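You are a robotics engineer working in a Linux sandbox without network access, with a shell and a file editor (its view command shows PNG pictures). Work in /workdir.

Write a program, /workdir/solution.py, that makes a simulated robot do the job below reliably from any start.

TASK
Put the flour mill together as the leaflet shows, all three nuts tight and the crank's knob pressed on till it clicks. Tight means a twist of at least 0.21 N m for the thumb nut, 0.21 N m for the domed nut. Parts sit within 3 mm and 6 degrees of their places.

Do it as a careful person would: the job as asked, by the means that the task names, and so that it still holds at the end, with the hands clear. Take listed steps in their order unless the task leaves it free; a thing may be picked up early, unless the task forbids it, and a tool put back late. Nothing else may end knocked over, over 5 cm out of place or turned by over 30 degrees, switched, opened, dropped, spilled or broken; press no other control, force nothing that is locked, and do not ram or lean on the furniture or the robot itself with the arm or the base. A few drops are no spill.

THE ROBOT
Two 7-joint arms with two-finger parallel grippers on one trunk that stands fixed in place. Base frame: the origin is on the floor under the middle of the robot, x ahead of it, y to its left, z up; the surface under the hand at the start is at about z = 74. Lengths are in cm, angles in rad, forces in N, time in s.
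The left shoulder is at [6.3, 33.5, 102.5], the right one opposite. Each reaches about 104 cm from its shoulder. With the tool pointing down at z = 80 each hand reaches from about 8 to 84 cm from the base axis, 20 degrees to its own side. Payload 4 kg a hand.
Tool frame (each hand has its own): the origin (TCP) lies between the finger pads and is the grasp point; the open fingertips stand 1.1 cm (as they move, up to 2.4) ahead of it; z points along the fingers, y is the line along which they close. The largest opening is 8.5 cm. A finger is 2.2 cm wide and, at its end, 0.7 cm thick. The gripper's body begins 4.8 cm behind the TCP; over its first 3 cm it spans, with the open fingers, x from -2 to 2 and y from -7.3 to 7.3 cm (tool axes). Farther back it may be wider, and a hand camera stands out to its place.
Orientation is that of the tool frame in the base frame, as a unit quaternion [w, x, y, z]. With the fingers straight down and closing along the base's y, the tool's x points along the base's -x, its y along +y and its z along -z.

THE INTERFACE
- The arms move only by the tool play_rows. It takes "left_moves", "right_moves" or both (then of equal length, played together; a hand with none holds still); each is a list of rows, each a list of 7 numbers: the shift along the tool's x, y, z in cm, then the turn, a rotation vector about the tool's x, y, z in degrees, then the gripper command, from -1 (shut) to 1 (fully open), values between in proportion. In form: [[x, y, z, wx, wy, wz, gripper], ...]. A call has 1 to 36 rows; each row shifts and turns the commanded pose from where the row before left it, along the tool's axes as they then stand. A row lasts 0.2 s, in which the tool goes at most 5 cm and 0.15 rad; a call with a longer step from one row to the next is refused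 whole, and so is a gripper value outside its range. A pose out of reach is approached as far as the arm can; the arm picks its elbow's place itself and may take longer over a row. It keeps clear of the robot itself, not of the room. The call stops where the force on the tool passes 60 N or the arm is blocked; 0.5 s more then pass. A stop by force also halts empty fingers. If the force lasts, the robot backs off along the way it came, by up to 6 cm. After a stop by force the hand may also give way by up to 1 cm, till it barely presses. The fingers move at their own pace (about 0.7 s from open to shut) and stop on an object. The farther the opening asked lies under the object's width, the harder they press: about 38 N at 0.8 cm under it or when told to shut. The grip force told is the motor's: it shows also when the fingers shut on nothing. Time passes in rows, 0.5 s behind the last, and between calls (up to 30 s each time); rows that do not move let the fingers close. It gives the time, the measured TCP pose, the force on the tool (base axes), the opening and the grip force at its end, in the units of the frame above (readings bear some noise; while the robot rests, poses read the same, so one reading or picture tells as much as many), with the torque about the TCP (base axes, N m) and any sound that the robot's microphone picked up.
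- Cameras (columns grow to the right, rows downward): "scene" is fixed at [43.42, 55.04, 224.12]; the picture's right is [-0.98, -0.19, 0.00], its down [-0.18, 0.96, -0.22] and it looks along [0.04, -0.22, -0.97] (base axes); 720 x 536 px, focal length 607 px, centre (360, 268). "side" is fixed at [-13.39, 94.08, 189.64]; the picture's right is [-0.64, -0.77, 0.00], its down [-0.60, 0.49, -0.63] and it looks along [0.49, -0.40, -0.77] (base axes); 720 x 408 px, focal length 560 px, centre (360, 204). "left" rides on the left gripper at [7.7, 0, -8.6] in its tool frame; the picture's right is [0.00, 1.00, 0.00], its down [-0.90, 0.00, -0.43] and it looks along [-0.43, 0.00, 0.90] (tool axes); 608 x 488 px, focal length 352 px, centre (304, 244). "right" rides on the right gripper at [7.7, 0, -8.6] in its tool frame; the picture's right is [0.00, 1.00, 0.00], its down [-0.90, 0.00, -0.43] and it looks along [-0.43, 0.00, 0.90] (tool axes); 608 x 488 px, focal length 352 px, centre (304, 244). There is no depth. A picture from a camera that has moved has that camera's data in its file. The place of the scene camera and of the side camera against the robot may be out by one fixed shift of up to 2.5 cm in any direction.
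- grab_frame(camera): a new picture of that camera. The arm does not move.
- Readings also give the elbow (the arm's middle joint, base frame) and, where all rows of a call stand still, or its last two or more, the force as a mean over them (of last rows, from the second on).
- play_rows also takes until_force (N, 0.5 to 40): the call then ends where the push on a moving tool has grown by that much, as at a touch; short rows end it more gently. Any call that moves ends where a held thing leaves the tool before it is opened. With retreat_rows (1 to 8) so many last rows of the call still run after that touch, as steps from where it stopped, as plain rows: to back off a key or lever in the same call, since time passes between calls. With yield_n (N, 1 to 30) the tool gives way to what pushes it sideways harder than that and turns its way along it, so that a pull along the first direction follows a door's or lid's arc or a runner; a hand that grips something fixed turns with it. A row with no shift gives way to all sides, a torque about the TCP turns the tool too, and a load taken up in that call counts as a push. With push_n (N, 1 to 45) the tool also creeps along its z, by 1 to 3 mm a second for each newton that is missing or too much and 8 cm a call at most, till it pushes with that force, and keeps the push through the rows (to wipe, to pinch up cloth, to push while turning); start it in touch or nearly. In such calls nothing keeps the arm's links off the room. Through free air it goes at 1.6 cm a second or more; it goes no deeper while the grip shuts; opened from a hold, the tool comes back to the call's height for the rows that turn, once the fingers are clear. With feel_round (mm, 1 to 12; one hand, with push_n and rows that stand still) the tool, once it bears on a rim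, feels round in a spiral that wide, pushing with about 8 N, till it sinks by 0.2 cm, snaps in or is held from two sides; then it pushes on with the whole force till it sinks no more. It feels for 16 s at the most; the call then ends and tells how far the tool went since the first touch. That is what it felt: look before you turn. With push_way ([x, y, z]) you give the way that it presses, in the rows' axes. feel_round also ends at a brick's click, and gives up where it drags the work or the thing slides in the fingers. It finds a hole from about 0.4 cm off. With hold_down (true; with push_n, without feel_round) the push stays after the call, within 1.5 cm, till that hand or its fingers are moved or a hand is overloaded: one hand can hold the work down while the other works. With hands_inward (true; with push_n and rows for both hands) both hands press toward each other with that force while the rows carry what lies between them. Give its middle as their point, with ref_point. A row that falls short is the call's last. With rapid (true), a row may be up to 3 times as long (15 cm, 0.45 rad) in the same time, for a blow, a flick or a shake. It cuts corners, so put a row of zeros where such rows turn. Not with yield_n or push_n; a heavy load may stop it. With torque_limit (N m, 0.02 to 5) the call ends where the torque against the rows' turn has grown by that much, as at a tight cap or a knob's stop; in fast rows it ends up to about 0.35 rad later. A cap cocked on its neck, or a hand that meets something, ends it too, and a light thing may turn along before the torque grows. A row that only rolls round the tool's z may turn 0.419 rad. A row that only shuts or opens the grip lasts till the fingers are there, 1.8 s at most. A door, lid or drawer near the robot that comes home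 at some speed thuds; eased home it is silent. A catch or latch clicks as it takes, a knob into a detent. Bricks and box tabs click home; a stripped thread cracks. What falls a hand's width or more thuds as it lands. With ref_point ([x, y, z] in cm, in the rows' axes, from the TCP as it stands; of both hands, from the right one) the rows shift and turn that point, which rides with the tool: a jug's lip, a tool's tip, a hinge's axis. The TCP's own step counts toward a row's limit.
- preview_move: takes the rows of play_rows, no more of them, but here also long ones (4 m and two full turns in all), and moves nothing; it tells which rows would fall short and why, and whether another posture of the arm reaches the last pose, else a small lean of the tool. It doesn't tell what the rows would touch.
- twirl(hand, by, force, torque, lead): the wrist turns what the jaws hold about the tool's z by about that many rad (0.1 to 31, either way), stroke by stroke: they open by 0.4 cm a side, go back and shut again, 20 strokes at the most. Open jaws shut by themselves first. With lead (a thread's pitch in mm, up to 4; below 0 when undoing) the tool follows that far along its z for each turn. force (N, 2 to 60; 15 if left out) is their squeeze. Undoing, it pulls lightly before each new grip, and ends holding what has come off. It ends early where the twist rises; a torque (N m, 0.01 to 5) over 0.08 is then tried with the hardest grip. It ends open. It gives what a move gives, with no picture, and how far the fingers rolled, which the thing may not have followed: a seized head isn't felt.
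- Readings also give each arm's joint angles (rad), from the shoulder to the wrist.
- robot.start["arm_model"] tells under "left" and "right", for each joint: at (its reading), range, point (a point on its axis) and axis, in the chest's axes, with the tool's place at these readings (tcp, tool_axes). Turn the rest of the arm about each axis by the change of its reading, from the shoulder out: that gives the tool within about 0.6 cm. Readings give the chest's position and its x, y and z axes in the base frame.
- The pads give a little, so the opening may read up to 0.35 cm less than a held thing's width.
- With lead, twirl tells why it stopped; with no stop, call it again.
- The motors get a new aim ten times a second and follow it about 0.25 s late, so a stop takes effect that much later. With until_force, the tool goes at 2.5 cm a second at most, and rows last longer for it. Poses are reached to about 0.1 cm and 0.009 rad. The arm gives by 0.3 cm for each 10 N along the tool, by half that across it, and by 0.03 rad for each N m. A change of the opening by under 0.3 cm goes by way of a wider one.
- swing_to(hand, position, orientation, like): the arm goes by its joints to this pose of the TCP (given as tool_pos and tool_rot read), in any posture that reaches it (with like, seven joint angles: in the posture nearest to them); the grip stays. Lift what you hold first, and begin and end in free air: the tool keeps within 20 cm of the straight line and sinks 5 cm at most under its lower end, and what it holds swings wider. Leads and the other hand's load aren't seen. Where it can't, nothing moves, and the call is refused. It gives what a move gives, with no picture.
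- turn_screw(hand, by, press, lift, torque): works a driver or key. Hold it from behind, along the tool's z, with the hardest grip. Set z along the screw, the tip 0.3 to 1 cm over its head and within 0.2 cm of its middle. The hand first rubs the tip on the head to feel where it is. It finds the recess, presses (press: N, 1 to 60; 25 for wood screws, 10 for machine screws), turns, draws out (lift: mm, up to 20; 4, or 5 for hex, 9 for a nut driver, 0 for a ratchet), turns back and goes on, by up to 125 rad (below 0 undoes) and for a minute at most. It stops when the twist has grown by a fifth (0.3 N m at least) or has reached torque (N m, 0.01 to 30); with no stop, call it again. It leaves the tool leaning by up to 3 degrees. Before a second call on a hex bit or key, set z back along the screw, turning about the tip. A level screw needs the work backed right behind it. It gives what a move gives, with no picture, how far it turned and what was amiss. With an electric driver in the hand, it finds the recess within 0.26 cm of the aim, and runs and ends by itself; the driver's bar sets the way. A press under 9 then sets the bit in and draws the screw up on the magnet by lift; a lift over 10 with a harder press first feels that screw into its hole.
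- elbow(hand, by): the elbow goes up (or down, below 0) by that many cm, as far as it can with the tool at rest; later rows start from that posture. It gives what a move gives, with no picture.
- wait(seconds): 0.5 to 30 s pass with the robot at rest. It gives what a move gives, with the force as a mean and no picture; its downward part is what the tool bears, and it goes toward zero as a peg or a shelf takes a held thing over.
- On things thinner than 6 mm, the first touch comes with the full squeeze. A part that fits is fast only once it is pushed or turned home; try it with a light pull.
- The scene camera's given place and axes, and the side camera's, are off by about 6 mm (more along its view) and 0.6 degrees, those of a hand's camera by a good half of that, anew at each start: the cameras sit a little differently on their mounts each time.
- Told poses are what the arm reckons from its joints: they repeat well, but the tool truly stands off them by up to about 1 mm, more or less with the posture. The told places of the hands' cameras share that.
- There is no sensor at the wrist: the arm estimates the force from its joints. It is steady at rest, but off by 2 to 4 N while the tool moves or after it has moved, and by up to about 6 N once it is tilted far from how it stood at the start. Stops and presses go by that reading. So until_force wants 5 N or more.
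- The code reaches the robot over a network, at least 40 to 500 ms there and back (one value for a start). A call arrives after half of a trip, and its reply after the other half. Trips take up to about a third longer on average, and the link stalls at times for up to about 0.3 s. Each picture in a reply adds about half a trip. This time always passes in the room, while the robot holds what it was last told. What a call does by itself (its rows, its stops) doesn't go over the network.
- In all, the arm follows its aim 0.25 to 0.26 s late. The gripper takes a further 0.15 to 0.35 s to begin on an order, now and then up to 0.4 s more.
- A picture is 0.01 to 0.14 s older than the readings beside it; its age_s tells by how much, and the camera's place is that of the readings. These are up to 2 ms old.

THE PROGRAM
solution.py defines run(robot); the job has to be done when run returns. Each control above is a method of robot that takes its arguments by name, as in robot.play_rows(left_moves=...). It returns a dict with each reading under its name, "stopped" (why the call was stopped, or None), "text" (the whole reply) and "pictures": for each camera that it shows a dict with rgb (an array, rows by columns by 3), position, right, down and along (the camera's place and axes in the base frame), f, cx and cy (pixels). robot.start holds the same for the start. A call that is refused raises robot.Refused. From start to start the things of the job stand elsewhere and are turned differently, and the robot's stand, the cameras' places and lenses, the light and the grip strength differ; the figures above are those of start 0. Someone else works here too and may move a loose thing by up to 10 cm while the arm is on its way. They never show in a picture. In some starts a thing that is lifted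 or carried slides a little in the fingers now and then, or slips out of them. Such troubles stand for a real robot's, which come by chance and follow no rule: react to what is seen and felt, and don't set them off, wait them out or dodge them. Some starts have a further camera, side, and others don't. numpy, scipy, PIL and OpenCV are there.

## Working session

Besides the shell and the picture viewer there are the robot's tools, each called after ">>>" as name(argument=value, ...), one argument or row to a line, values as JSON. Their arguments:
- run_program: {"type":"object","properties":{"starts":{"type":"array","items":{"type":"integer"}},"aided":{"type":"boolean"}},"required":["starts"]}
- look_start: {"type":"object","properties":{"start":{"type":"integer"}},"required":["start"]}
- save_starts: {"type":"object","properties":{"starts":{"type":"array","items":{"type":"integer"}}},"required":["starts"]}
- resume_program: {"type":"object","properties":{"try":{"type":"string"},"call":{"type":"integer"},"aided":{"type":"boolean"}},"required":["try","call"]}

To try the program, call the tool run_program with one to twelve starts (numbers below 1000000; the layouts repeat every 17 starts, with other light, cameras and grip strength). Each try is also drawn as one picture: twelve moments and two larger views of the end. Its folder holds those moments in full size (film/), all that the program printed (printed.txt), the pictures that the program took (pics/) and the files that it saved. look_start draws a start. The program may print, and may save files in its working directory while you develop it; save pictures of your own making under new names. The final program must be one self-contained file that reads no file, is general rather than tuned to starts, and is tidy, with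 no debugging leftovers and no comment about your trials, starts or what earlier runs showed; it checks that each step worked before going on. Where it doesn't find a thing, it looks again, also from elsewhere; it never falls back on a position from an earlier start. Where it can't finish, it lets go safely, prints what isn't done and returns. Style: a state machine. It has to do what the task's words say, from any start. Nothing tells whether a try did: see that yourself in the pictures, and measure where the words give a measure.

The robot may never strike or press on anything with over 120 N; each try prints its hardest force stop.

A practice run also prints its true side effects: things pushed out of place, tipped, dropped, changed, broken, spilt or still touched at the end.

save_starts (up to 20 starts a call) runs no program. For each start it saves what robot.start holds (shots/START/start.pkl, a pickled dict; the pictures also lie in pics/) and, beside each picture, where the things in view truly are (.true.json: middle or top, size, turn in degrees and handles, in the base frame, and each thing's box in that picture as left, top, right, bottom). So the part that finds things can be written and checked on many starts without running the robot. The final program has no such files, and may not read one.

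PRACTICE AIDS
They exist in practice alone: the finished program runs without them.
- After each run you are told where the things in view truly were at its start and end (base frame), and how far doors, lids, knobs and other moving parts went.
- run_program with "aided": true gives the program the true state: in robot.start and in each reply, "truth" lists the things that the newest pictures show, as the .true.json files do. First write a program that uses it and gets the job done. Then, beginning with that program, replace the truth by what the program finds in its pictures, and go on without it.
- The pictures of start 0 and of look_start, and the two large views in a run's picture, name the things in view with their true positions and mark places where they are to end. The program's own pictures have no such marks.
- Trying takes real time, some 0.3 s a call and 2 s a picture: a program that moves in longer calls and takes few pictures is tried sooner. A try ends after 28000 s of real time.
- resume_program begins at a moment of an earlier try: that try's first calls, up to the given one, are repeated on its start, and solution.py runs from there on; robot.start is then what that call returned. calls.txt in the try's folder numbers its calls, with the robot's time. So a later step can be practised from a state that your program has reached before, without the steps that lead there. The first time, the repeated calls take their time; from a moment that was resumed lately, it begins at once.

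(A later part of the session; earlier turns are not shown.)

```bash
cd /workdir && cat src/30_shapes.py src/35_kit.py
```

```text
# ---------------------------------------------------------------- shapes and their outlines

def spaced(length, step):
    """Shares along an edge that keep off its ends."""
    count = max(2, int(round(length / step)))
    return (np.arange(count)[:, None] + 0.5) / count


class Block:
    """A box-shaped piece of a shape."""

    def __init__(self, *bounds):
        self.solids = [box(*bounds)]
        self.low, self.high = np.sort(np.reshape(bounds, (3, 2)), axis=1).T.astype(float)

    def depth(self, points):
        return np.minimum(points - self.low, self.high - points).min(-1)

    def edges(self, step):
        for corner in itertools.product(*zip(self.low, self.high)):
            for axis, length in enumerate(self.high - corner):
                if length > 0:
                    points = corner + spaced(length, step) * length * np.eye(3)[axis]
                    yield points, np.tile(np.eye(3)[axis], (len(points), 1))

    def horizons(self, eye, step):
        return []


class Lathe:
    """A round piece of a shape, given as (height, radius) pairs from the bottom up."""

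    def __init__(self, *profile, pose=np.eye(4)):
        self.heights, self.radii = np.array(profile, float).T
        self.pose, self.back = pose, inverse(pose)
        self.walls = [(*low, *high) for low, high in zip(profile, profile[1:]) if high[0] > low[0]]
        self.solids = []
        for z0, r0, z1, r1 in self.walls:
            cuts = np.linspace((z0, r0), (z1, r1), 2 + int(abs(r1 - r0) / 0.7))
            self.solids += [post(max(a[1], b[1]), a[0], b[0]).at(pose) for a, b in zip(cuts, cuts[1:])]

    def depth(self, points):
        x, y, z = np.moveaxis(moved(self.back, points), -1, 0)
        return np.minimum(np.interp(z, self.heights, self.radii) - np.hypot(x, y),
                          np.minimum(z - self.heights[0], self.heights[-1] - z))

    def edges(self, step):
        for height, radius in zip(self.heights, self.radii):
            angles = 2 * np.pi * spaced(max(2 * np.pi * radius, 16 * step), step)[:, 0]
            cos, sin = np.cos(angles), np.sin(angles)
            yield (moved(self.pose, np.c_[radius * cos, radius * sin, height + 0 * cos]),
                   np.c_[-sin, cos, 0 * cos] @ self.pose[:3, :3].T)

    def horizons(self, eye, step):
        """The lines along which the walls curve out of sight."""
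        x, y, z = moved(self.back, eye)
        for z0, r0, z1, r1 in self.walls:
            cosine = (r0 + (z - z0) * (r1 - r0) / (z1 - z0)) / (np.hypot(x, y) + 1e-9)
            if abs(cosine) < 1 and np.hypot(z1 - z0, r1 - r0) > 0.3:
                for side in np.arctan2(y, x) + np.arccos(cosine) * np.array([-1, 1]):
                    out = np.array([np.cos(side), np.sin(side), 0])
                    low, high = moved(self.pose, [r0 * out + z0 * UP, r1 * out + z1 * UP])
                    seen = np.linalg.norm(np.cross(high - low, unit(eye - low)))
                    points = low + spaced(seen, step) * (high - low)
                    yield points, np.tile(unit(high - low), (len(points), 1))


class Fluted(Lathe):
    """A round piece whose radius ripples `count` times, by the share `ripple` either way."""

    def __init__(self, count, ripple, *profile):
        super().__init__(*profile)
        self.count, self.ripple = count, ripple

    def swell(self, points):
        wave = np.cos(self.count * np.arctan2(points[..., 1], points[..., 0]))
        return 1 + self.ripple * wave[..., None] * [1, 1, 0]

    def depth(self, points):
        return super().depth(points / self.swell(points))

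    def edges(self, step):
        for points, tangents in super().edges(step):
            here, ahead = (each * self.swell(each) for each in (points, points + 0.01 * tangents))
            yield here, unit(ahead - here)


def tube(radius, z0, z1, x=0.0):
    return Lathe((z0, radius), (z1, radius), pose=shift(x))


def square(half, z0, z1):
    return Block(-half, half, -half, half, z0, z1)


class Shape:
    """Pieces less holes; tells which edges show from a given eye point."""

    def __init__(self, pieces, holes=(), step=0.2):
        self.pieces, self.holes, self.step = pieces, holes, step
        self.solids = [solid for piece in pieces for solid in piece.solids]
        edges = [edge for piece in [*pieces, *holes] for edge in piece.edges(step)]
        points, tangents = (np.vstack(each) for each in zip(*edges))
        first = unit(np.cross(tangents, [0.31, 0.53, 0.79]))
        second = np.cross(tangents, first)
        filled = np.mean([self.inside(points + 0.05 * (np.cos(a) * first + np.sin(a) * second))
                          for a in np.arange(24) * np.pi / 12], 0)
        keep = (filled > 0.05) & (filled < 0.95)
        self.points, self.tangents = points[keep], tangents[keep]
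        self.sharp = np.abs(filled[keep] - 0.5) > 0.15
        self.low, self.high = self.points.min(0), self.points.max(0)
        self.centre, self.size = (self.low + self.high) / 2, float(np.linalg.norm(self.high - self.low))
        self.march = np.r_[0.12, np.arange(0.3, min(self.size, 14), 0.27)]

    @cached_property
    def core(self):
        """Points scattered through the material."""
        points = np.random.default_rng(0).uniform(self.low, self.high, (4000, 3))
        return points[self.inside(points, 0.08)][:150]

    def inside(self, points, margin=0.0):
        result = np.any([piece.depth(points) > margin for piece in self.pieces], 0)
        for hole in self.holes:
            result &= hole.depth(points) < -margin
        return result

    def outline(self, eye):
        """Points and tangents of the edges that the eye sees."""
        edges = [(self.points, self.tangents)]
        edges += [edge for piece in self.pieces for edge in piece.horizons(eye, self.step)]
        points, tangents = (np.vstack(each) for each in zip(*edges))
        rays = unit(eye - points)
        shown = ~self.inside(points - 0.2 * rays, 0.005)
        shown[:len(self.sharp)] |= self.sharp
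        shown &= ~self.inside(points + self.march[:, None, None] * rays, 0.01).any(0)
        shown &= np.abs((rays * tangents).sum(1)) < 0.97
        return points[shown], tangents[shown]


# ---------------------------------------------------------------- the kit and the room
# In the mill's frame the origin lies on the floor under the spindle, and the drawers open toward -x.

TABLE, BOARD, PLINTH, DECK = 74.0, 75.2, 76.2, 82.2
ROD_Y, ROD_TOP, SLOT_Y, CRANK_ARM = 7.5, 96.78, 4.7, 9.5
LEAFLET = box(0, 12, 16.5, 60, 0, 33).at(shift(8.3, 0, TABLE) @ turn('y', 16))
LEAFLET_FOOT = box(8.5, 28, 16.8, 60, 70, 75)
ROOM = [box(-23.8, 28, -60, 60, 60, TABLE), box(27.5, 60, -150, 150, 0, 250), box(-30, 28, -150, -61, 0, 90.5),
        box(-20, 28, -150, -64, 0, 95), box(-130, -50, 29, 100, 0, 162), box(-130, 28, 88, 150, 0, 250),
        LEAFLET, LEAFLET_FOOT]
TRAY = Block(-21.48, 7.36, -43.87, 43.87, TABLE, BOARD)
STAND = Block(0.52, 4.9, -19.37, -14.98, BOARD, 77.37)
BASE = [Block(-6.53, 6.53, -9.98, 9.98, 79.75, DECK), Block(-6.3, 6.3, -9.73, 9.73, PLINTH - 0.1, 79.75),
        Block(-8.74, 6.3, -9.93, 9.93, BOARD, PLINTH - 0.1)]
RESTS = [Block(x0, x1, y - 0.5, y + 0.5, BOARD, 76) for x0, x1, rows
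         in ((-11.9, -8.3, (-19, -25)), (-18.8, -14.4, (-23.5, -32.5))) for y in rows]
PEGS = [post(0.45, BOARD, 76.4, x, -39) for x in (2.7, -4)]
RODS = [Lathe((DECK, 0.387), (95.05, 0.387), (95.05, 0.314), (ROD_TOP, 0.314), pose=shift(y=y))
        for y in (ROD_Y, -ROD_Y)]
OPENINGS = [tube(1, 80, DECK)] + [Block(-6.3, 4, y - 2.9, y + 2.9, PLINTH - 0.1, 79.75) for y in (SLOT_Y, -SLOT_Y)]
BODY = Shape([*BASE, *RODS], OPENINGS, 0.5)
MILL = Shape([*BASE, *RODS, TRAY, STAND], OPENINGS, 0.7)
HOLE = Shape([Block(-6.53, 6.53, -9.98, 9.98, -2.4, 0)], [tube(1, -2.2, 0)], 0.3)
ROD_TIP = Shape([Lathe((-5, 0.387), (-1.73, 0.387), (-1.73, 0.314), (0, 0.314))], step=0.1)
SUPPORTS = [TRAY, *RESTS, STAND, BASE[2], BASE[0]]


def ground_level(points):
    """The height of what a loose part would rest on, at points in the mill's frame."""
    level = np.full(len(points), TABLE, np.float32)
    for block in SUPPORTS:
        level[np.all((points[:, :2] > block.low[:2]) & (points[:, :2] < block.high[:2]), 1)] = block.high[2]
    return level


def tip_reach(opening):
    """How far the fingertips stand ahead of the TCP."""
    return float(np.sqrt(5.715 ** 2 - (opening / 2 - 0.49) ** 2) - 3.27)


# The tool's pose in the part's frame. Grasps of one family differ only by their spin about the part's axis.
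Grasp = namedtuple('Grasp', 'tool width cost family spin')

# Colours, as lowest and highest (hue in degrees, saturation, value).
GLARE = [((-30, 0, 0.8), (330, 0.25, 1))]
PINE = [((33, 0.25, 0.55), (58, 0.72, 1))]
MAHOGANY = [((10, 0.7, 0.15), (27, 1, 1))]
WOOD = [((22, 0, 0), (60, 0.95, 1))]
DARK = [((22, 0, 0), (330, 0.85, 0.45)), ((-30, 0, 0), (330, 0.45, 0.75))]
GREEN = [((55, 0, 0), (330, 1, 1)), ((35, 0, 0), (55, 0.8, 0.6))]
WHITE = [((-30, 0, 0.55), (330, 0.33, 1)), ((27, 0, 0), (38, 0.5, 1))]
STEEL = [((-30, 0, 0), (330, 0.3, 1)), ((18, 0, 0), (40, 0.5, 1)), ((22, 0, 0), (36, 0.72, 0.65))]
BRONZE = [((19, 0.75, 0), (38, 1, 1)), ((30, 0.4, 0.9), (45, 1, 1))] + GLARE
BRASS = [((27, 0.72, 0), (60, 1, 1)), ((47, 0.2, 0.7), (62, 1, 1))] + GLARE
BRICK = [((8, 0.5, 0), (18.5, 0.88, 1))]
RED = [((-15, 0.4, 0), (12, 1, 1))]


class Grip:
    """A place where the pads can take a part: from the heights `low` up, or from `high` down if it is inverted.

    The tool's heading is one of `yaws` at the spot `at`, and the whole may be spun about the part's axis.
    """

    ALL_ROUND = range(0, 360, 15)

    def __init__(self, width, low, high=None, at=(0, 0), yaws=(0,), spins=ALL_ROUND,
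                 leans=(-35, -15, 0, 15, 25, 35, 55, 70), depths=(1.15, 0.45), cost=0.0, frame=np.eye(4)):
        self.width, self.grasps = width, []
        ends = [shift(z=low)] + ([] if high is None else [shift(z=high) @ turn('x', 180)])
        for (side, end), yaw, lean, depth in itertools.product(enumerate(ends), yaws, leans, depths):
            if lean == 0 and depth != depths[0]:
                continue
            rise = depth * np.cos(np.radians(lean)) + 1.1 * abs(np.sin(np.radians(lean)))
            tool = frame @ shift(*at) @ end @ shift(z=rise) @ aim(yaw, lean) @ shift(z=depth - tip_reach(width))
            price = cost + abs(lean) / 100 + 1.5 * (depth != depths[0])
            self.grasps += [Grasp(turn('z', spin) @ tool, width, price, (self, side, yaw, lean, depth), spin)
                            for spin in spins]


def flats(width, low, high=None, x=0.0, spins=(0,), **options):
    """A grip across two faces that run along x."""
    return Grip(width, low, high, (x, 0), (0, 180), spins, **{'depths': (1.15,), **options})


def ends(length):
    """Grips from end to end, to pull a lying part out of a tight spot."""
    return [Grip(length, low, yaws=(90, 270), leans=(0,), cost=4 + 2 * low, frame=shift(z=length / 2) @ turn('y', -90))
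            for low in (-0.7, 0.05)]


class Kind:
    """A sort of part. Its origin lies in its foot, and z is up as it sits in the mill.

    period: the turn about z after which it looks the same, 0 if it is round
    lying: the turns that lay it on its side; reversible: whether it is the same upside down
    mark: points and their colour that tell it from a lookalike, if that is not simply its whole body
    """

    def __init__(self, name, colour, shape, grips, period=0, lying=(turn('y', 90),), reversible=False, mark=None):
        self.name, self.colour, self.shape, self.mark = name, colour, shape, mark or (shape.core, colour)
        self.grasps = [grasp for grip in grips for grasp in grip.grasps]
        self.period, self.lying, self.reversible = period, lying, reversible


ON_EITHER_SIDE = turn('x', 90), turn('x', -90)
DRAWER = Kind(
    'drawer', WOOD,
    Shape([Block(-3.46, 5.75, -2.78, 2.78, 0, 3.1), Block(-3.96, -3.46, -2.8, 2.8, 0, 3.5),
           Lathe((0, 0.47), (0.95, 0.47), (0.95, 0.88), (1.8, 0.88), pose=shift(-3.96, 0, 1.92) @ turn('y', -90))],
          [Block(-3.46, 5.38, -2.4, 2.4, 0.44, 3.1)], 0.4),
    [flats(5.6, 1.0, x=-2.3), flats(5.6, 1.7, x=-2.3, cost=1), flats(5.6, 1.0, 2.5, x=2, cost=1),
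     *(Grip(0.45, 1.5, at=(0.5, y), yaws=(0, 180), spins=(0,), depths=(1.15,), cost=2) for y in (2.59, -2.59))],
    360, ON_EITHER_SIDE, mark=(np.array([[x, y, 2.4] for x in (-5.5, -5.2) for y in (-0.4, 0, 0.4)]), WHITE))
BEARING = Kind(
    'bearing', BRONZE,
    Shape([Lathe((0, 0.98), (1.6, 0.98), (1.6, 1.54), (2.4, 1.54))], [Lathe((0, 0.63), (2.15, 0.63), (2.4, 0.78))]),
    [Grip(3.1, 1.72, 2.25), Grip(3.1, 0.6, cost=1)], lying=(turn('y', 68),))
SPINDLE = Kind(
    'spindle', STEEL,
    Shape([Lathe((0, 0.59), (2.2, 0.59), (2.2, 1.11), (2.6, 1.11)), square(0.58, 2.6, 7.1),
           tube(0.59, 7.1, 16.62), square(0.405, 16.62, 17.72), tube(0.3, 17.72, 19.2)], step=0.25),
    [Grip(1.18, 13.2, depths=(1.5,)), Grip(1.18, 8, leans=(-35, 55), depths=(-0.45, -1.0), cost=2)],
    90, (turn('y', 92),))
LOWER_STONE = Kind(
    'lower millstone', BRICK, Shape([tube(2.4, 0, 1.8)], [square(0.63, 0, 1.8)]), [Grip(4.75, 0.2, 1.6)], 90)
WORM = Kind(
    'feed worm', STEEL, Shape([tube(1.13, 0, 3.0)], [square(0.63, 0, 3.0)]), [Grip(2.5, 0.4, 2.6), *ends(3)],
    90, reversible=True)
UPPER_STONE = Kind(
    'upper millstone', DARK, Shape([tube(2.4, 0, 1.5)], [tube(1.48, 0, 1.5)]), [Grip(4.75, 0.2, 1.4)],
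    reversible=True)
CASE = Kind(
    'stone case', GREEN, Shape([tube(2.96, 0, 5.4)], [tube(2.5, 0, 5.4)], 0.3), [Grip(5.9, 2.3, 3.2), *ends(5.4)],
    reversible=True)
HOPPER = Kind(
    'hopper', WOOD,
    Shape([Lathe((0, 2.44), (0.65, 2.44), (0.65, 2.9), (1.15, 2.9), (1.15, 2.32), (5.2, 4.51), (7, 4.52))],
          [Lathe((0, 1.7), (1, 1.7), (5.3, 4.22), (7, 4.26))], 0.35),
    [Grip(0.35, 5.5, at=(0, 4.38), yaws=(0, 180), depths=(1.15,))], lying=(turn('y', 70),))
PILLAR = Kind(
    'pillar', DARK, Shape([tube(1, 0, 11.8)], [tube(0.5, 0, 11.8)], 0.3),
    [Grip(2.0, 8.2, depths=(1.5,)), Grip(2.0, 6, 5.8, leans=(-35, 55), depths=(0.15, -0.25), cost=2)], reversible=True)
BRIDGE = Kind(
    'bridge bar', GREEN + GLARE,
    Shape([Block(-ROD_Y, ROD_Y, -1.11, 1.11, 0, 1), tube(2, 0, 1)] + [tube(1.4, 0, 1, x) for x in (ROD_Y, -ROD_Y)],
          [tube(1.03, 0, 1)] + [tube(0.47, 0, 1, x) for x in (ROD_Y, -ROD_Y)], 0.3),
    [flats(4.0, -0.3, leans=(0,)), flats(2.2, 0.15, x=3.3, spins=(0, 180), cost=-0.5)], 180, (), True)
BUSH = Kind(
    'bush', WHITE,
    Shape([Lathe((0, 0.97), (0.9, 0.97), (0.9, 1.36), (3.1, 1.36))], [Lathe((0, 0.62), (2.85, 0.62), (3.1, 0.79))]),
    [Grip(2.8, 1.15, 2.85), *ends(3.1)])
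THUMB_NUT = Kind(
    'thumb nut', BRASS, Shape([Lathe((0, 0.9), (0.33, 0.9), (0.33, 1.33), (1.42, 1.33))], [tube(0.42, 0, 1.42)]),
    [Grip(2.75, 0.2, 1.2), *ends(1.4)])
CRANK = Kind(
    'crank', DARK,
    Shape([Block(0, CRANK_ARM, -0.8, 0.8, 0, 1.2), tube(1.29, 0, 1.2), tube(1.1, 0, 1.2, CRANK_ARM),
           Lathe((1.2, 0.39), (3.25, 0.39), (3.5, 0.25), pose=shift(CRANK_ARM))], [square(0.43, 0, 1.2)], 0.25),
    [flats(1.6, 0.15, x=4.0), flats(1.55, 0.15, x=6.5, cost=1), Grip(2.55, 0.15, 1.0, cost=2.5),
     Grip(0.75, 1.35, at=(CRANK_ARM, 0), yaws=(90, 270), spins=(0,), depths=(0.3, 0), leans=(-35, 55), cost=3)],
    360, ON_EITHER_SIDE)
DOMED_NUT = Kind(
    'domed nut', STEEL,
    Shape([Lathe((0, 0.93), (0.4, 0.93), (0.4, 1.37), (1.75, 1.37), (2.2, 0.8), (2.4, 0.01))], [tube(0.33, 0, 1.4)]),
    [Grip(2.9, 0.25, 1.95), *ends(2.4)])
KNOB = Kind(
    'knob', RED, Shape([Lathe((0, 1.08), (0.9, 1.08), (2.2, 1.44), (3.2, 1.44), (4.03, 1.0), (4.3, 0.01))]),
    [Grip(2.9, 1.2, 4.0), *ends(4.3)], lying=(turn('y', 90), turn('y', 79)))
CRANK_PIN = Grip(0.75, 0.25, leans=(55, 70, 85), depths=(0.9,))
NUTS = THUMB_NUT, DOMED_NUT
KEYED = LOWER_STONE, WORM, CRANK


class Part:
    """One step of the leaflet. The part goes to its seat against the direction `way`, over the length `stroke`."""

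    def __init__(self, kind, seat, mouth, way=UP):
        self.kind, self.seat, self.way = kind, seat, np.array(way, float)
        self.stroke = mouth - seat[:3, 3] @ self.way
        self.on_spindle = mouth == SPINDLE_TOP
        clear = self.way * (self.stroke + 1)
        self.lane = np.vstack([line(0 * UP, clear), line(clear, clear + (5 - 3.5 * self.way[2]) * UP)])
        self.pose = self.last_seen = None
        self.fitted, self.setbacks, self.moves = False, 0, 0

    @property
    def solids(self):
        return [] if self.pose is None else [solid.at(self.pose) for solid in self.kind.shape.solids]

    @property
    def centre(self):
        return moved(self.pose, self.kind.shape.centre)


SPINDLE_TOP, DRAWER_AJAR = 100.0, 4.55


def leaflet():
    """The parts in the order in which they go on."""
    return [*(Part(DRAWER, shift(-2.35 - DRAWER_AJAR, y, PLINTH), 12.3, (-1, 0, 0)) for y in (SLOT_Y, -SLOT_Y)),
            Part(BEARING, shift(z=80.6), DECK),
            Part(SPINDLE, shift(z=80.8), 83.0),
            Part(LOWER_STONE, shift(z=83.4), SPINDLE_TOP),
            Part(WORM, shift(z=85.2), SPINDLE_TOP),
            Part(UPPER_STONE, shift(z=85.2), SPINDLE_TOP),
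            Part(CASE, shift(z=DECK), SPINDLE_TOP),
            Part(HOPPER, shift(z=86.97), SPINDLE_TOP),
            *(Part(PILLAR, shift(0, y, DECK), ROD_TOP) for y in (ROD_Y, -ROD_Y)),
            Part(BRIDGE, shift(z=94.0) @ turn('z', 90), SPINDLE_TOP),
            Part(BUSH, shift(z=94.1), SPINDLE_TOP),
            *(Part(THUMB_NUT, shift(0, y, 95.0), ROD_TOP) for y in (ROD_Y, -ROD_Y)),
            Part(CRANK, shift(z=97.42) @ turn('z', -90), SPINDLE_TOP),
            Part(DOMED_NUT, shift(z=98.62), SPINDLE_TOP),
            Part(KNOB, shift(0, -CRANK_ARM, 98.62), 100.92)]
```

```bash
cd /workdir && cat src/40_vision.py src/45_finder.py
```

```text
# ---------------------------------------------------------------- pictures and fitting

def sample(image, pixels, border=cv2.BORDER_REPLICATE):
    """Bilinear samples of an image on a two-dimensional array of (column, row)."""
    return cv2.remap(image, pixels.astype(np.float32), None, cv2.INTER_LINEAR, borderMode=border)


def grain_of(image, faint=1.0):
    """Per pixel, the doubled direction across a crisp edge, of length 0 to 1."""
    def tensor(tones):
        dx, dy = (cv2.Sobel(tones, cv2.CV_32F, i, 1 - i, scale=1 / 8) for i in (1, 0))
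        return (dx * dx - dy * dy).sum(2), 2 * (dx * dy).sum(2), (dx * dx + dy * dy).sum(2)

    cos, sin, power = tensor(image)
    crisp = np.maximum(np.sqrt(power) - 0.8 * np.sqrt(tensor(cv2.GaussianBlur(image, (0, 0), 3.5))[2]), 0) ** 2
    weight = crisp / (crisp + faint ** 2) / (power + 1e-6)
    return np.dstack([cos * weight, sin * weight]).astype(np.float32)


class View:
    """A picture with the pose of its camera, and the solids of the hand that blocks part of it."""

    def __init__(self, picture, correction=np.eye(4)):
        axes = np.stack([picture['right'], picture['down'], picture['along']], 1)
        self.told = shift(*picture['position'])
        self.told[:3, :3] = Rotation.from_matrix(axes).as_matrix()
        self.pose = self.told @ correction
        self.rgb, self.focal = picture['rgb'], picture['f']
        self.middle = np.array([picture['cx'], picture['cy']]) - 0.5
        self.limits = np.array(self.rgb.shape[1::-1]) - 1
        self.blockers = []

    @property
    def eye(self):
        return self.pose[:3, 3]

    @cached_property
    def image(self):
        """The picture with its dark tones spread and its grain smoothed."""
        return cv2.GaussianBlur(100 * np.log(self.rgb.astype(np.float32) + 40), (0, 0), 0.7)

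    @cached_property
    def grain(self):
        return grain_of(self.image)

    def coloured(self, colour):
        """A mask of the pixels that have the colour."""
        tones = cv2.cvtColor(cv2.blur(self.rgb, (3, 3)).astype(np.float32) / 255, cv2.COLOR_RGB2HSV)
        tones[..., 0] = (tones[..., 0] + 30) % 360 - 30
        return np.max([cv2.inRange(tones, np.float64(low), np.float64(high)) for low, high in colour], 0)

    def pixels(self, in_camera):
        return self.middle + self.focal * in_camera[..., :2] / np.maximum(in_camera[..., 2:], 0.1)

    def project(self, points):
        return self.pixels((points - self.eye) @ self.pose[:3, :3])

    def shows(self, points, solids=(), margin=3):
        """Which of the points lie in the picture and behind none of the solids."""
        pixels = self.project(points)
        shown = np.all((pixels > margin) & (pixels < self.limits - margin), -1)
        if shown.any():
            middle = points.mean(0)
            ray, spread = self.eye - middle, np.linalg.norm(points - middle, axis=1).max()
            for solid in [*self.blockers, *solids]:
                offset = solid.pose[:3, 3] - middle
                aside = offset - min(max(offset @ ray / (ray @ ray), 0), 1) * ray
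                if aside @ aside < (spread + solid.bulk) ** 2:
                    shown &= ~solid.hides(points, self.eye)
        return shown

    def trace(self, shape, pose, solids=()):
        """The shown outline of a shape at a pose: its own points, their pixels and normals."""
        points, tangents = shape.outline(moved(inverse(pose), self.eye))
        world = moved(pose, points)
        pixels = self.project(world)
        shown = self.shows(world, solids)
        along = unit(self.project(moved(pose, points + 0.01 * tangents)) - pixels)
        return points[shown], pixels[shown], (along[:, ::-1] * [1, -1])[shown]

    def edges_near(self, pixels, normals, reach):
        """For each pixel, the offset along its normal to the likeliest edge, and a trust of 0 to 1."""
        steps = np.arange(-reach - 1.5, reach + 1.6, 0.5)
        lines = pixels[:, None] + steps[:, None] * normals[:, None]
        aside = (normals[:, ::-1] * [1, -1])[:, None]
        profile = sum(sample(self.image, lines + k * aside) for k in (-1.3, 0, 1.3)) / 3
        slope = np.linalg.norm(profile[:, 2:] - profile[:, :-2], axis=2)
        before, here, after, steps = slope[:, :-2], slope[:, 1:-1], slope[:, 2:], steps[2:-2]
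        peaks = np.where((here >= before) & (here > after), here, 0)
        best = (peaks / (peaks + 8) * np.exp(-0.5 * (steps / reach) ** 2)).argmax(1)
        rows = np.arange(len(best))
        before, here, after, peak = (each[rows, best] for each in (before, here, after, peaks))
        offsets = steps[best] + np.clip(0.25 * (after - before) / (2 * here - before - after + 1e-6), -0.3, 0.3)
        grain = sample(self.grain, (pixels + offsets[:, None] * normals)[None])[0]
        return offsets, np.maximum((grain * doubled(normals)).sum(1), 0) ** 2 * (peak > 0)


def doubled(normals):
    return np.c_[normals[:, 0] ** 2 - normals[:, 1] ** 2, 2 * normals[:, 0] * normals[:, 1]]


def adjust(sightings, poses_of, spreads, reaches, start=None):
    """Finds the parameters that lay outlines on the edges in pictures.

    A sighting is (view, shape, solids in the way); poses_of(parameters) gives a pose for each.
    Returns the parameters and the share of the outlines that is borne out, in their weaker direction.
    """
    spreads = np.array(spreads, float)
    scaled = np.zeros(len(spreads)) if start is None else start / spreads

    def measure(reach):
        found = []
        for (view, shape, solids), pose in zip(sightings, poses_of(scaled * spreads)):
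            points, pixels, normals = view.trace(shape, pose, solids)
            offsets, trust = view.edges_near(pixels, normals, reach) if len(points) else np.zeros((2, 0))
            found.append((points, pixels + offsets[:, None] * normals, normals, trust, offsets))
        return found

    def misses(values, found):
        return np.concatenate([((view.project(moved(pose, points)) - edges) * normals).sum(1)
                               for (view, _, _), pose, (points, edges, normals, _, _)
                               in zip(sightings, poses_of(values * spreads), found)])

    for reach in reaches:
        found = measure(reach)
        trust = np.concatenate([each[3] for each in found])
        miss = misses(scaled, found)
        slopes = np.array([misses(scaled + step, found) - miss for step in 1e-3 * np.eye(len(scaled))]) / 1e-3
        change = np.zeros(len(scaled))
        for tolerance in np.array([0.7, 0.45, 0.3, 0.3]) * reach:
            weighted = slopes * 0.5 * trust / (1 + ((miss + change @ slopes) / tolerance) ** 2) ** 2
            change = -np.linalg.solve(weighted @ slopes.T + np.eye(len(scaled)), weighted @ miss + scaled)
        scaled = scaled + change
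    shares, counts = [], []
    for _, _, normals, trust, offsets in measure(2):
        borne = np.sqrt(trust) * np.exp(-0.5 * (offsets / 1.3) ** 2)
        ratio = np.linalg.solve(normals.T @ normals + 0.5 * np.eye(2), normals.T @ (borne[:, None] * normals))
        shares.append(np.sort(np.linalg.eigvals(ratio).real) @ [0.85, 0.15])
        counts.append(len(normals))
    return scaled * spreads, float(np.dot(shares, counts) / max(sum(counts), 20))


def nudged(pose, pivot, values):
    """The pose shifted along and turned about the axes of the pivot."""
    axes, origin = pivot[:3, :3], pivot[:3, 3]
    return shift(*origin + axes @ values[:3]) @ twist(axes @ np.radians(values[3:])) @ shift(*-origin) @ pose


def fit(views, shape, pose, spreads, solids=(), reaches=(6, 4, 2.5, 2), pivot=None):
    """Refines the pose of a shape; returns it with the share of its outline that was seen."""
    pivot = shift(*moved(pose, shape.centre)) if pivot is None else pivot
    values, support = adjust([(view, shape, solids) for view in views],
                             lambda values: [nudged(pose, pivot, values)] * len(views), spreads, reaches)
    return nudged(pose, pivot, values), support


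def sweep(view, shape, pose, limits, steps, solids=(), pivot=None):
    """The pose that suits the view best on a grid of nudges."""
    pivot = shift(*moved(pose, shape.centre)) if pivot is None else pivot
    points, _, normals = (thinned(each, 150) for each in view.trace(shape, pose, solids))
    if not len(points):
        return pose
    ranges = [np.arange(-(limit // step), limit // step + 1) * step for limit, step in zip(limits, np.repeat(steps, 3))]
    shifts = np.array(list(itertools.product(*ranges[:3])))
    grain, found = cv2.GaussianBlur(grain_of(view.image, 2.0), (0, 0), 1.5), []
    for turns in itertools.product(*ranges[3:]):
        places = moved(nudged(pose, pivot, [0, 0, 0, *turns]), points) + (shifts @ pivot[:3, :3].T)[:, None]
        match = (sample(grain, view.project(places), cv2.BORDER_CONSTANT) * doubled(normals)).sum(2)
        scores = np.maximum(match, 0).mean(1)
        found.append((scores.max(), *shifts[scores.argmax()], *turns))
    return nudged(pose, pivot, max(found)[1:])


def refit(view, shape, pose, spreads, limits, solids=(), pivot=None):
    """Refines a pose that is most likely right to within `spreads`, but may have changed by up to `limits`."""
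    near = fit([view], shape, pose, spreads, solids, (5, 3, 2), pivot)
    guess = sweep(view, shape, pose, limits, (0.1, min(4.0, 15 / shape.size)), solids, pivot)
    wider = np.where(limits, np.maximum(spreads, [0.2, 0.2, 0.2, 3, 3, 3]), spreads)
    far = fit([view], shape, guess, wider, solids, (5, 3, 2, 2), pivot)
    return far if far[1] > near[1] + 0.06 else near


# ---------------------------------------------------------------- finding loose parts

def rough_mill(view):
    """The pose of the mill to within a few cm, from the pale tray on the red table; None if that does not show."""
    grid = np.dstack(np.meshgrid(np.arange(-10.0, 130), np.arange(-110.0, 110), [BOARD], indexing='ij'))
    pale, red = (sample(view.coloured(colour), view.project(grid), cv2.BORDER_CONSTANT) / 255
                 for colour in (PINE, MAHOGANY))
    near = np.dstack(np.meshgrid(np.arange(-55.0, 56), np.arange(-55.0, 56), [BOARD - 0.5], indexing='ij'))
    found = []
    for yaw in range(-44, 45, 2):
        gap = TRAY.solids[0].gap(moved(turn('z', -yaw), near))
        inside, around = (cv2.filter2D(tones, -1, area / area.sum(), borderType=cv2.BORDER_CONSTANT)
                          for tones, area in ((pale - red, gap < 0), (red - pale, (gap > 0) & (gap < 6))))
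        scores = np.maximum(inside, 0) * around
        found.append((scores.max(), *grid.reshape(-1, 3)[scores.argmax(), :2], yaw))
    score, x, y, yaw = max(found)
    return shift(x, y) @ turn('z', yaw) if score > 0.02 else None


def settled(kind, pose):
    """The pose of a resting part, set exactly upright on its support if it stands nearly so."""
    if kind.reversible and pose[2, 2] < -0.2:
        pose = pose @ shift(z=kind.shape.high[2]) @ turn('x', 180)
    if angle(pose[:3, 2], UP) > 2 + 20 / kind.shape.size ** 1.5:
        return pose
    upright = shift(*moved(pose, kind.shape.centre)) @ turn('z', heading(pose)) @ shift(*-kind.shape.centre)
    levels = np.array([TABLE] + [block.high[2] for block in SUPPORTS])
    upright[2, 3] = levels[np.abs(levels - upright[2, 3]).argmin()]
    return upright


def likeness(views, kind, pose, support, solids):
    """How well the views bear out a part, from the share of its outline that shows and from its colour."""
    points, colour = moved(pose, kind.mark[0]), kind.mark[1]
    shares = np.concatenate([sample(view.coloured(colour), view.project(points)[None])[0][view.shows(points, solids)]
                             for view in views]) / 255
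    return support * min(1.0, 0.3 + 1.4 * (shares.sum() + 1) / (len(shares) + 2))


class Finder:
    """Tries the ways in which a part can rest on the table against the edges and colours in a set of views."""

    STEP, SCALE, LEVEL = 0.35, 9.0, 76.0
    CORNER, EXTENT = np.array([-34.0, -70.0]), np.array([70.0, 140.0])
    SURE, PLAUSIBLE = 0.56, 0.33

    def __init__(self, views, mill, solids):
        self.views, self.mill, self.solids = views, mill, solids
        x, y = np.meshgrid(*(np.arange(0, length, self.STEP) for length in self.EXTENT), indexing='ij')
        spots = np.c_[x.ravel(), y.ravel(), 0 * x.ravel()] + [*self.CORNER, 0]
        self.columns, self.ground = x.shape[1], ground_level(spots)
        spots[:, 2] = self.ground
        self.index = np.flatnonzero((np.abs(spots[:, 0] - 1) < 24) & (np.abs(spots[:, 1]) < 59)
                                    & (LEAFLET_FOOT.gap(spots) > 0))
        self.spots = spots[self.index].astype(np.float32)
        self.eyes = moved(inverse(mill), [view.eye for view in views]).astype(np.float32)
        slants = np.linalg.norm(self.spots[:, None, :2] - self.eyes[:, :2], axis=2) / (self.eyes[:, 2] - self.LEVEL)
        for slant, view in zip(slants.T, views):
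            near = np.flatnonzero(slant < 1.2)
            slant[near] += 2 * ~view.shows(moved(mill, self.spots[near] + 1.5 * UP), solids, margin=15)
        self.choice = np.argsort(slants, 1)[:, :4]
        self.valid = np.take_along_axis(slants, self.choice, 1) < 1.2
        self.charts = np.array([self.chart(view) for view in views])

    def from_above(self, view, image):
        plane = moved(self.mill, np.c_[self.CORNER + [[0, 0], [1, 0], [0, 1]], [self.LEVEL] * 3])
        origin, x, y = (plane - view.eye) @ view.pose[:3, :3]
        lens = np.c_[view.focal * np.eye(3)[:, :2], [*view.middle, 1]]
        return cv2.warpPerspective(image, lens @ np.c_[(y - origin) / self.SCALE, (x - origin) / self.SCALE, origin],
                                   tuple(int(length * self.SCALE) for length in self.EXTENT[::-1]),
                                   flags=cv2.INTER_LINEAR | cv2.WARP_INVERSE_MAP, borderMode=cv2.BORDER_REPLICATE)

    def chart(self, view):
        """The view from straight above: the strength of edges in eight directions, and a layer for a colour."""
        grain, layers = grain_of(self.from_above(view, view.image), 3.5), []
        for double in np.arange(8) * np.pi / 4:
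            strength = np.maximum(grain @ np.float32([np.cos(double), np.sin(double)]), 0) ** 2
            layers.append(cv2.blur(cv2.dilate((255 * strength).astype(np.uint8), np.ones((3, 3))), (3, 3)))
        return np.dstack(layers + layers[:1])

    def read(self, rows, heights, points, layers, count):
        """The mean of the charts at points set on some of the spots, over the steepest views of each spot."""
        choice, valid = self.choice[rows, :count], self.valid[rows, :count]
        eyes = self.eyes[choice][:, :, None]
        stretch = (eyes[..., 2] - self.LEVEL) / np.maximum(eyes[..., 2] - (heights[:, None, None] + points[:, 2]), 1)
        cell = choice[:, :, None]
        for axis in (0, 1):
            place = (self.spots[rows, axis, None, None] + points[:, axis] - eyes[..., axis]) * stretch
            place = (place + (eyes[..., axis] - float(self.CORNER[axis]))) * self.SCALE + 0.5
            size = self.charts.shape[1 + axis]
            cell = cell * size + np.clip(place, 0, size - 1).astype(int)
        return (self.charts.ravel()[cell * 9 + layers].mean(2) / 255 * valid).sum(1) / (valid.sum(1) + 0.25)

    def attitudes(self, kind, manner):
        """Attitudes of a part, each with its tilt over an edge of the tray and the spots where it may occur."""
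        def spins(period):
            count = 1 + int(np.radians(period) * kind.shape.size / 1.4)
            return [turn('z', period * each / count) for each in range(count)]

        if manner != 'leaning':
            found = {'upright': spins(kind.period),
                     'lying': [spin @ side for side in kind.lying for spin in spins(180 if kind.reversible else 360)],
                     'inverted': [spin @ turn('x', 180) for spin in spins(kind.period) if not kind.reversible]}
            return [(attitude, np.eye(4), True) for attitude in found[manner]]
        found = []
        for axis, sign in itertools.product((0, 1), (1, -1)):
            beyond = sign * (self.spots[:, axis] - (TRAY.high if sign > 0 else TRAY.low)[axis])
            near = (beyond > -1.5) & (beyond < 5) & (TRAY.solids[0].gap(self.spots) < 5)
            for tilt in np.radians([7, 14, 22, 30]):
                tip = twist(tilt * sign * np.cross(UP, np.eye(3)[axis]))
                found += [(spin, tip, near) for spin in spins(kind.period)]
        return found

    def guesses(self, kind, manner, free, count):
        """The likeliest poses, on the free spots, for a part that rests in the given manner."""
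        shape, found = kind.shape, []
        for attitude, tip, allowed in self.attitudes(kind, manner):
            rows = np.flatnonzero(free & allowed)
            pose = tip @ attitude @ shift(*-shape.centre)
            levels = moved(attitude, shape.points)[:, 2]
            feet = moved(pose, thinned(shape.points[levels < levels.min() + 0.1], 30))
            heights = np.zeros(len(rows), np.float32)
            for cell, foot in zip(np.round(feet[:, :2] / self.STEP).astype(int) @ [self.columns, 1], feet):
                np.maximum(heights, self.ground[self.index[rows] + cell] - foot[2], heights)
            points, tangents = (thinned(each, 60) for each in shape.outline(moved(inverse(pose), [2, 1, 60])))
            points, core = moved(pose, points).astype(np.float32), moved(pose, shape.core).astype(np.float32)
            tangents = tangents @ pose[:3, :3].T
            layers = np.round(np.arctan2(-tangents[:, 1], tangents[:, 0]) * 8 / np.pi).astype(int) % 8
            for few, views, kept in ((12, 2, 1500), (30, 3, 200), (60, 4, 30)):
                scores = (self.read(rows, heights, thinned(points, few), thinned(layers, few), views)
                          * np.minimum(0.1 + self.read(rows, heights, core[:few // 4], 8, views), 0.7))
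                best = np.argsort(-scores)[:kept]
                rows, heights, scores = rows[best], heights[best], scores[best]
            found += [(score, np.r_[spot[:2], height], pose)
                      for score, spot, height in zip(scores, self.spots[rows], heights)]
        chosen = []
        for _, centre, pose in sorted(found, key=lambda each: -each[0])[:600]:
            rivals = [other for middle, other in chosen if np.linalg.norm(middle - centre) < 1.5]
            if len(rivals) < 2 and all(np.linalg.norm(rotation_between(other, pose)) > 0.45 for other in rivals):
                chosen.append((centre, pose))
            if len(chosen) == count:
                break
        return [self.mill @ shift(*centre) @ pose for centre, pose in chosen]

    def sightings(self, kind, number, taken):
        """Scored poses for so many parts of a kind, outside the taken solids."""
        for chart, view in zip(self.charts, self.views):
            chart[..., 8] = self.from_above(view, view.coloured(kind.colour))
        rows = np.flatnonzero(self.valid[:, 0])
        around = np.float32(thinned(kind.shape.core, 16) - kind.shape.centre * [1, 1, 0])
        free = np.zeros(len(self.spots), bool)
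        free[rows] = self.read(rows, self.spots[rows, 2], around, 8, 3) > 0.02
        free[free] = clearance(taken, moved(self.mill, self.spots[free] + UP)[:, None]) > 0.6
        found = []
        for manner in ('upright', 'leaning', 'lying', 'inverted'):
            for guess in self.guesses(kind, manner, free, 2 * number + 2):
                centre = moved(inverse(self.mill) @ guess, kind.shape.centre)
                row = np.abs(self.spots - centre)[:, :2].sum(1).argmin()
                views = [self.views[each] for each in self.choice[row][self.valid[row]]]
                spreads = (0.3, 0.3, 0.2, 4, 4, 10) if manner == 'leaning' else (0.3, 0.3, 0.05, 1, 1, 10)
                pose, support = fit(views, kind.shape, guess, spreads, self.solids + taken, (4, 3, 2))
                found.append((likeness(views, kind, pose, support, self.solids + taken)
                              * (1 if manner == 'upright' else 0.9), pose))
            sure = [pose for score, pose in found if score > self.SURE]
            if kind.shape.size > 8 and sure and (number == 1 or any(distance(sure[0], each) > 5 for each in sure)):
                break
        return found

    def find(self, parts, taken):
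        """Gives each of the parts a pose, or None; the plainer a part is, the later it gets its turn."""
        kinds = sorted(dict.fromkeys(part.kind for part in parts), key=lambda kind: -kind.shape.size)
        groups = [[kind] for kind in kinds if kind.shape.size > 6.5]
        groups += [[kind for kind in kinds[len(groups):] if (kind is DOMED_NUT) == last] for last in (False, True)]
        for group in groups:
            wanted = [part for part in parts if part.kind in group]
            found = [(score, kind, pose) for kind in group
                     for score, pose in self.sightings(kind, sum(part.kind is kind for part in wanted), taken)]
            for part in wanted:
                part.pose = None
            for score, kind, pose in sorted(found, key=lambda each: -each[0]):
                part = next((part for part in wanted if part.kind is kind and part.pose is None), None)
                overlap = np.mean(clearance(taken, moved(pose, kind.shape.core)[:, None]) < 0)
                if part and score > self.PLAUSIBLE and overlap < 0.15:
                    part.pose, part.score = pose, score
                    taken = taken + [solid.at(pose) for solid in kind.shape.solids]
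```

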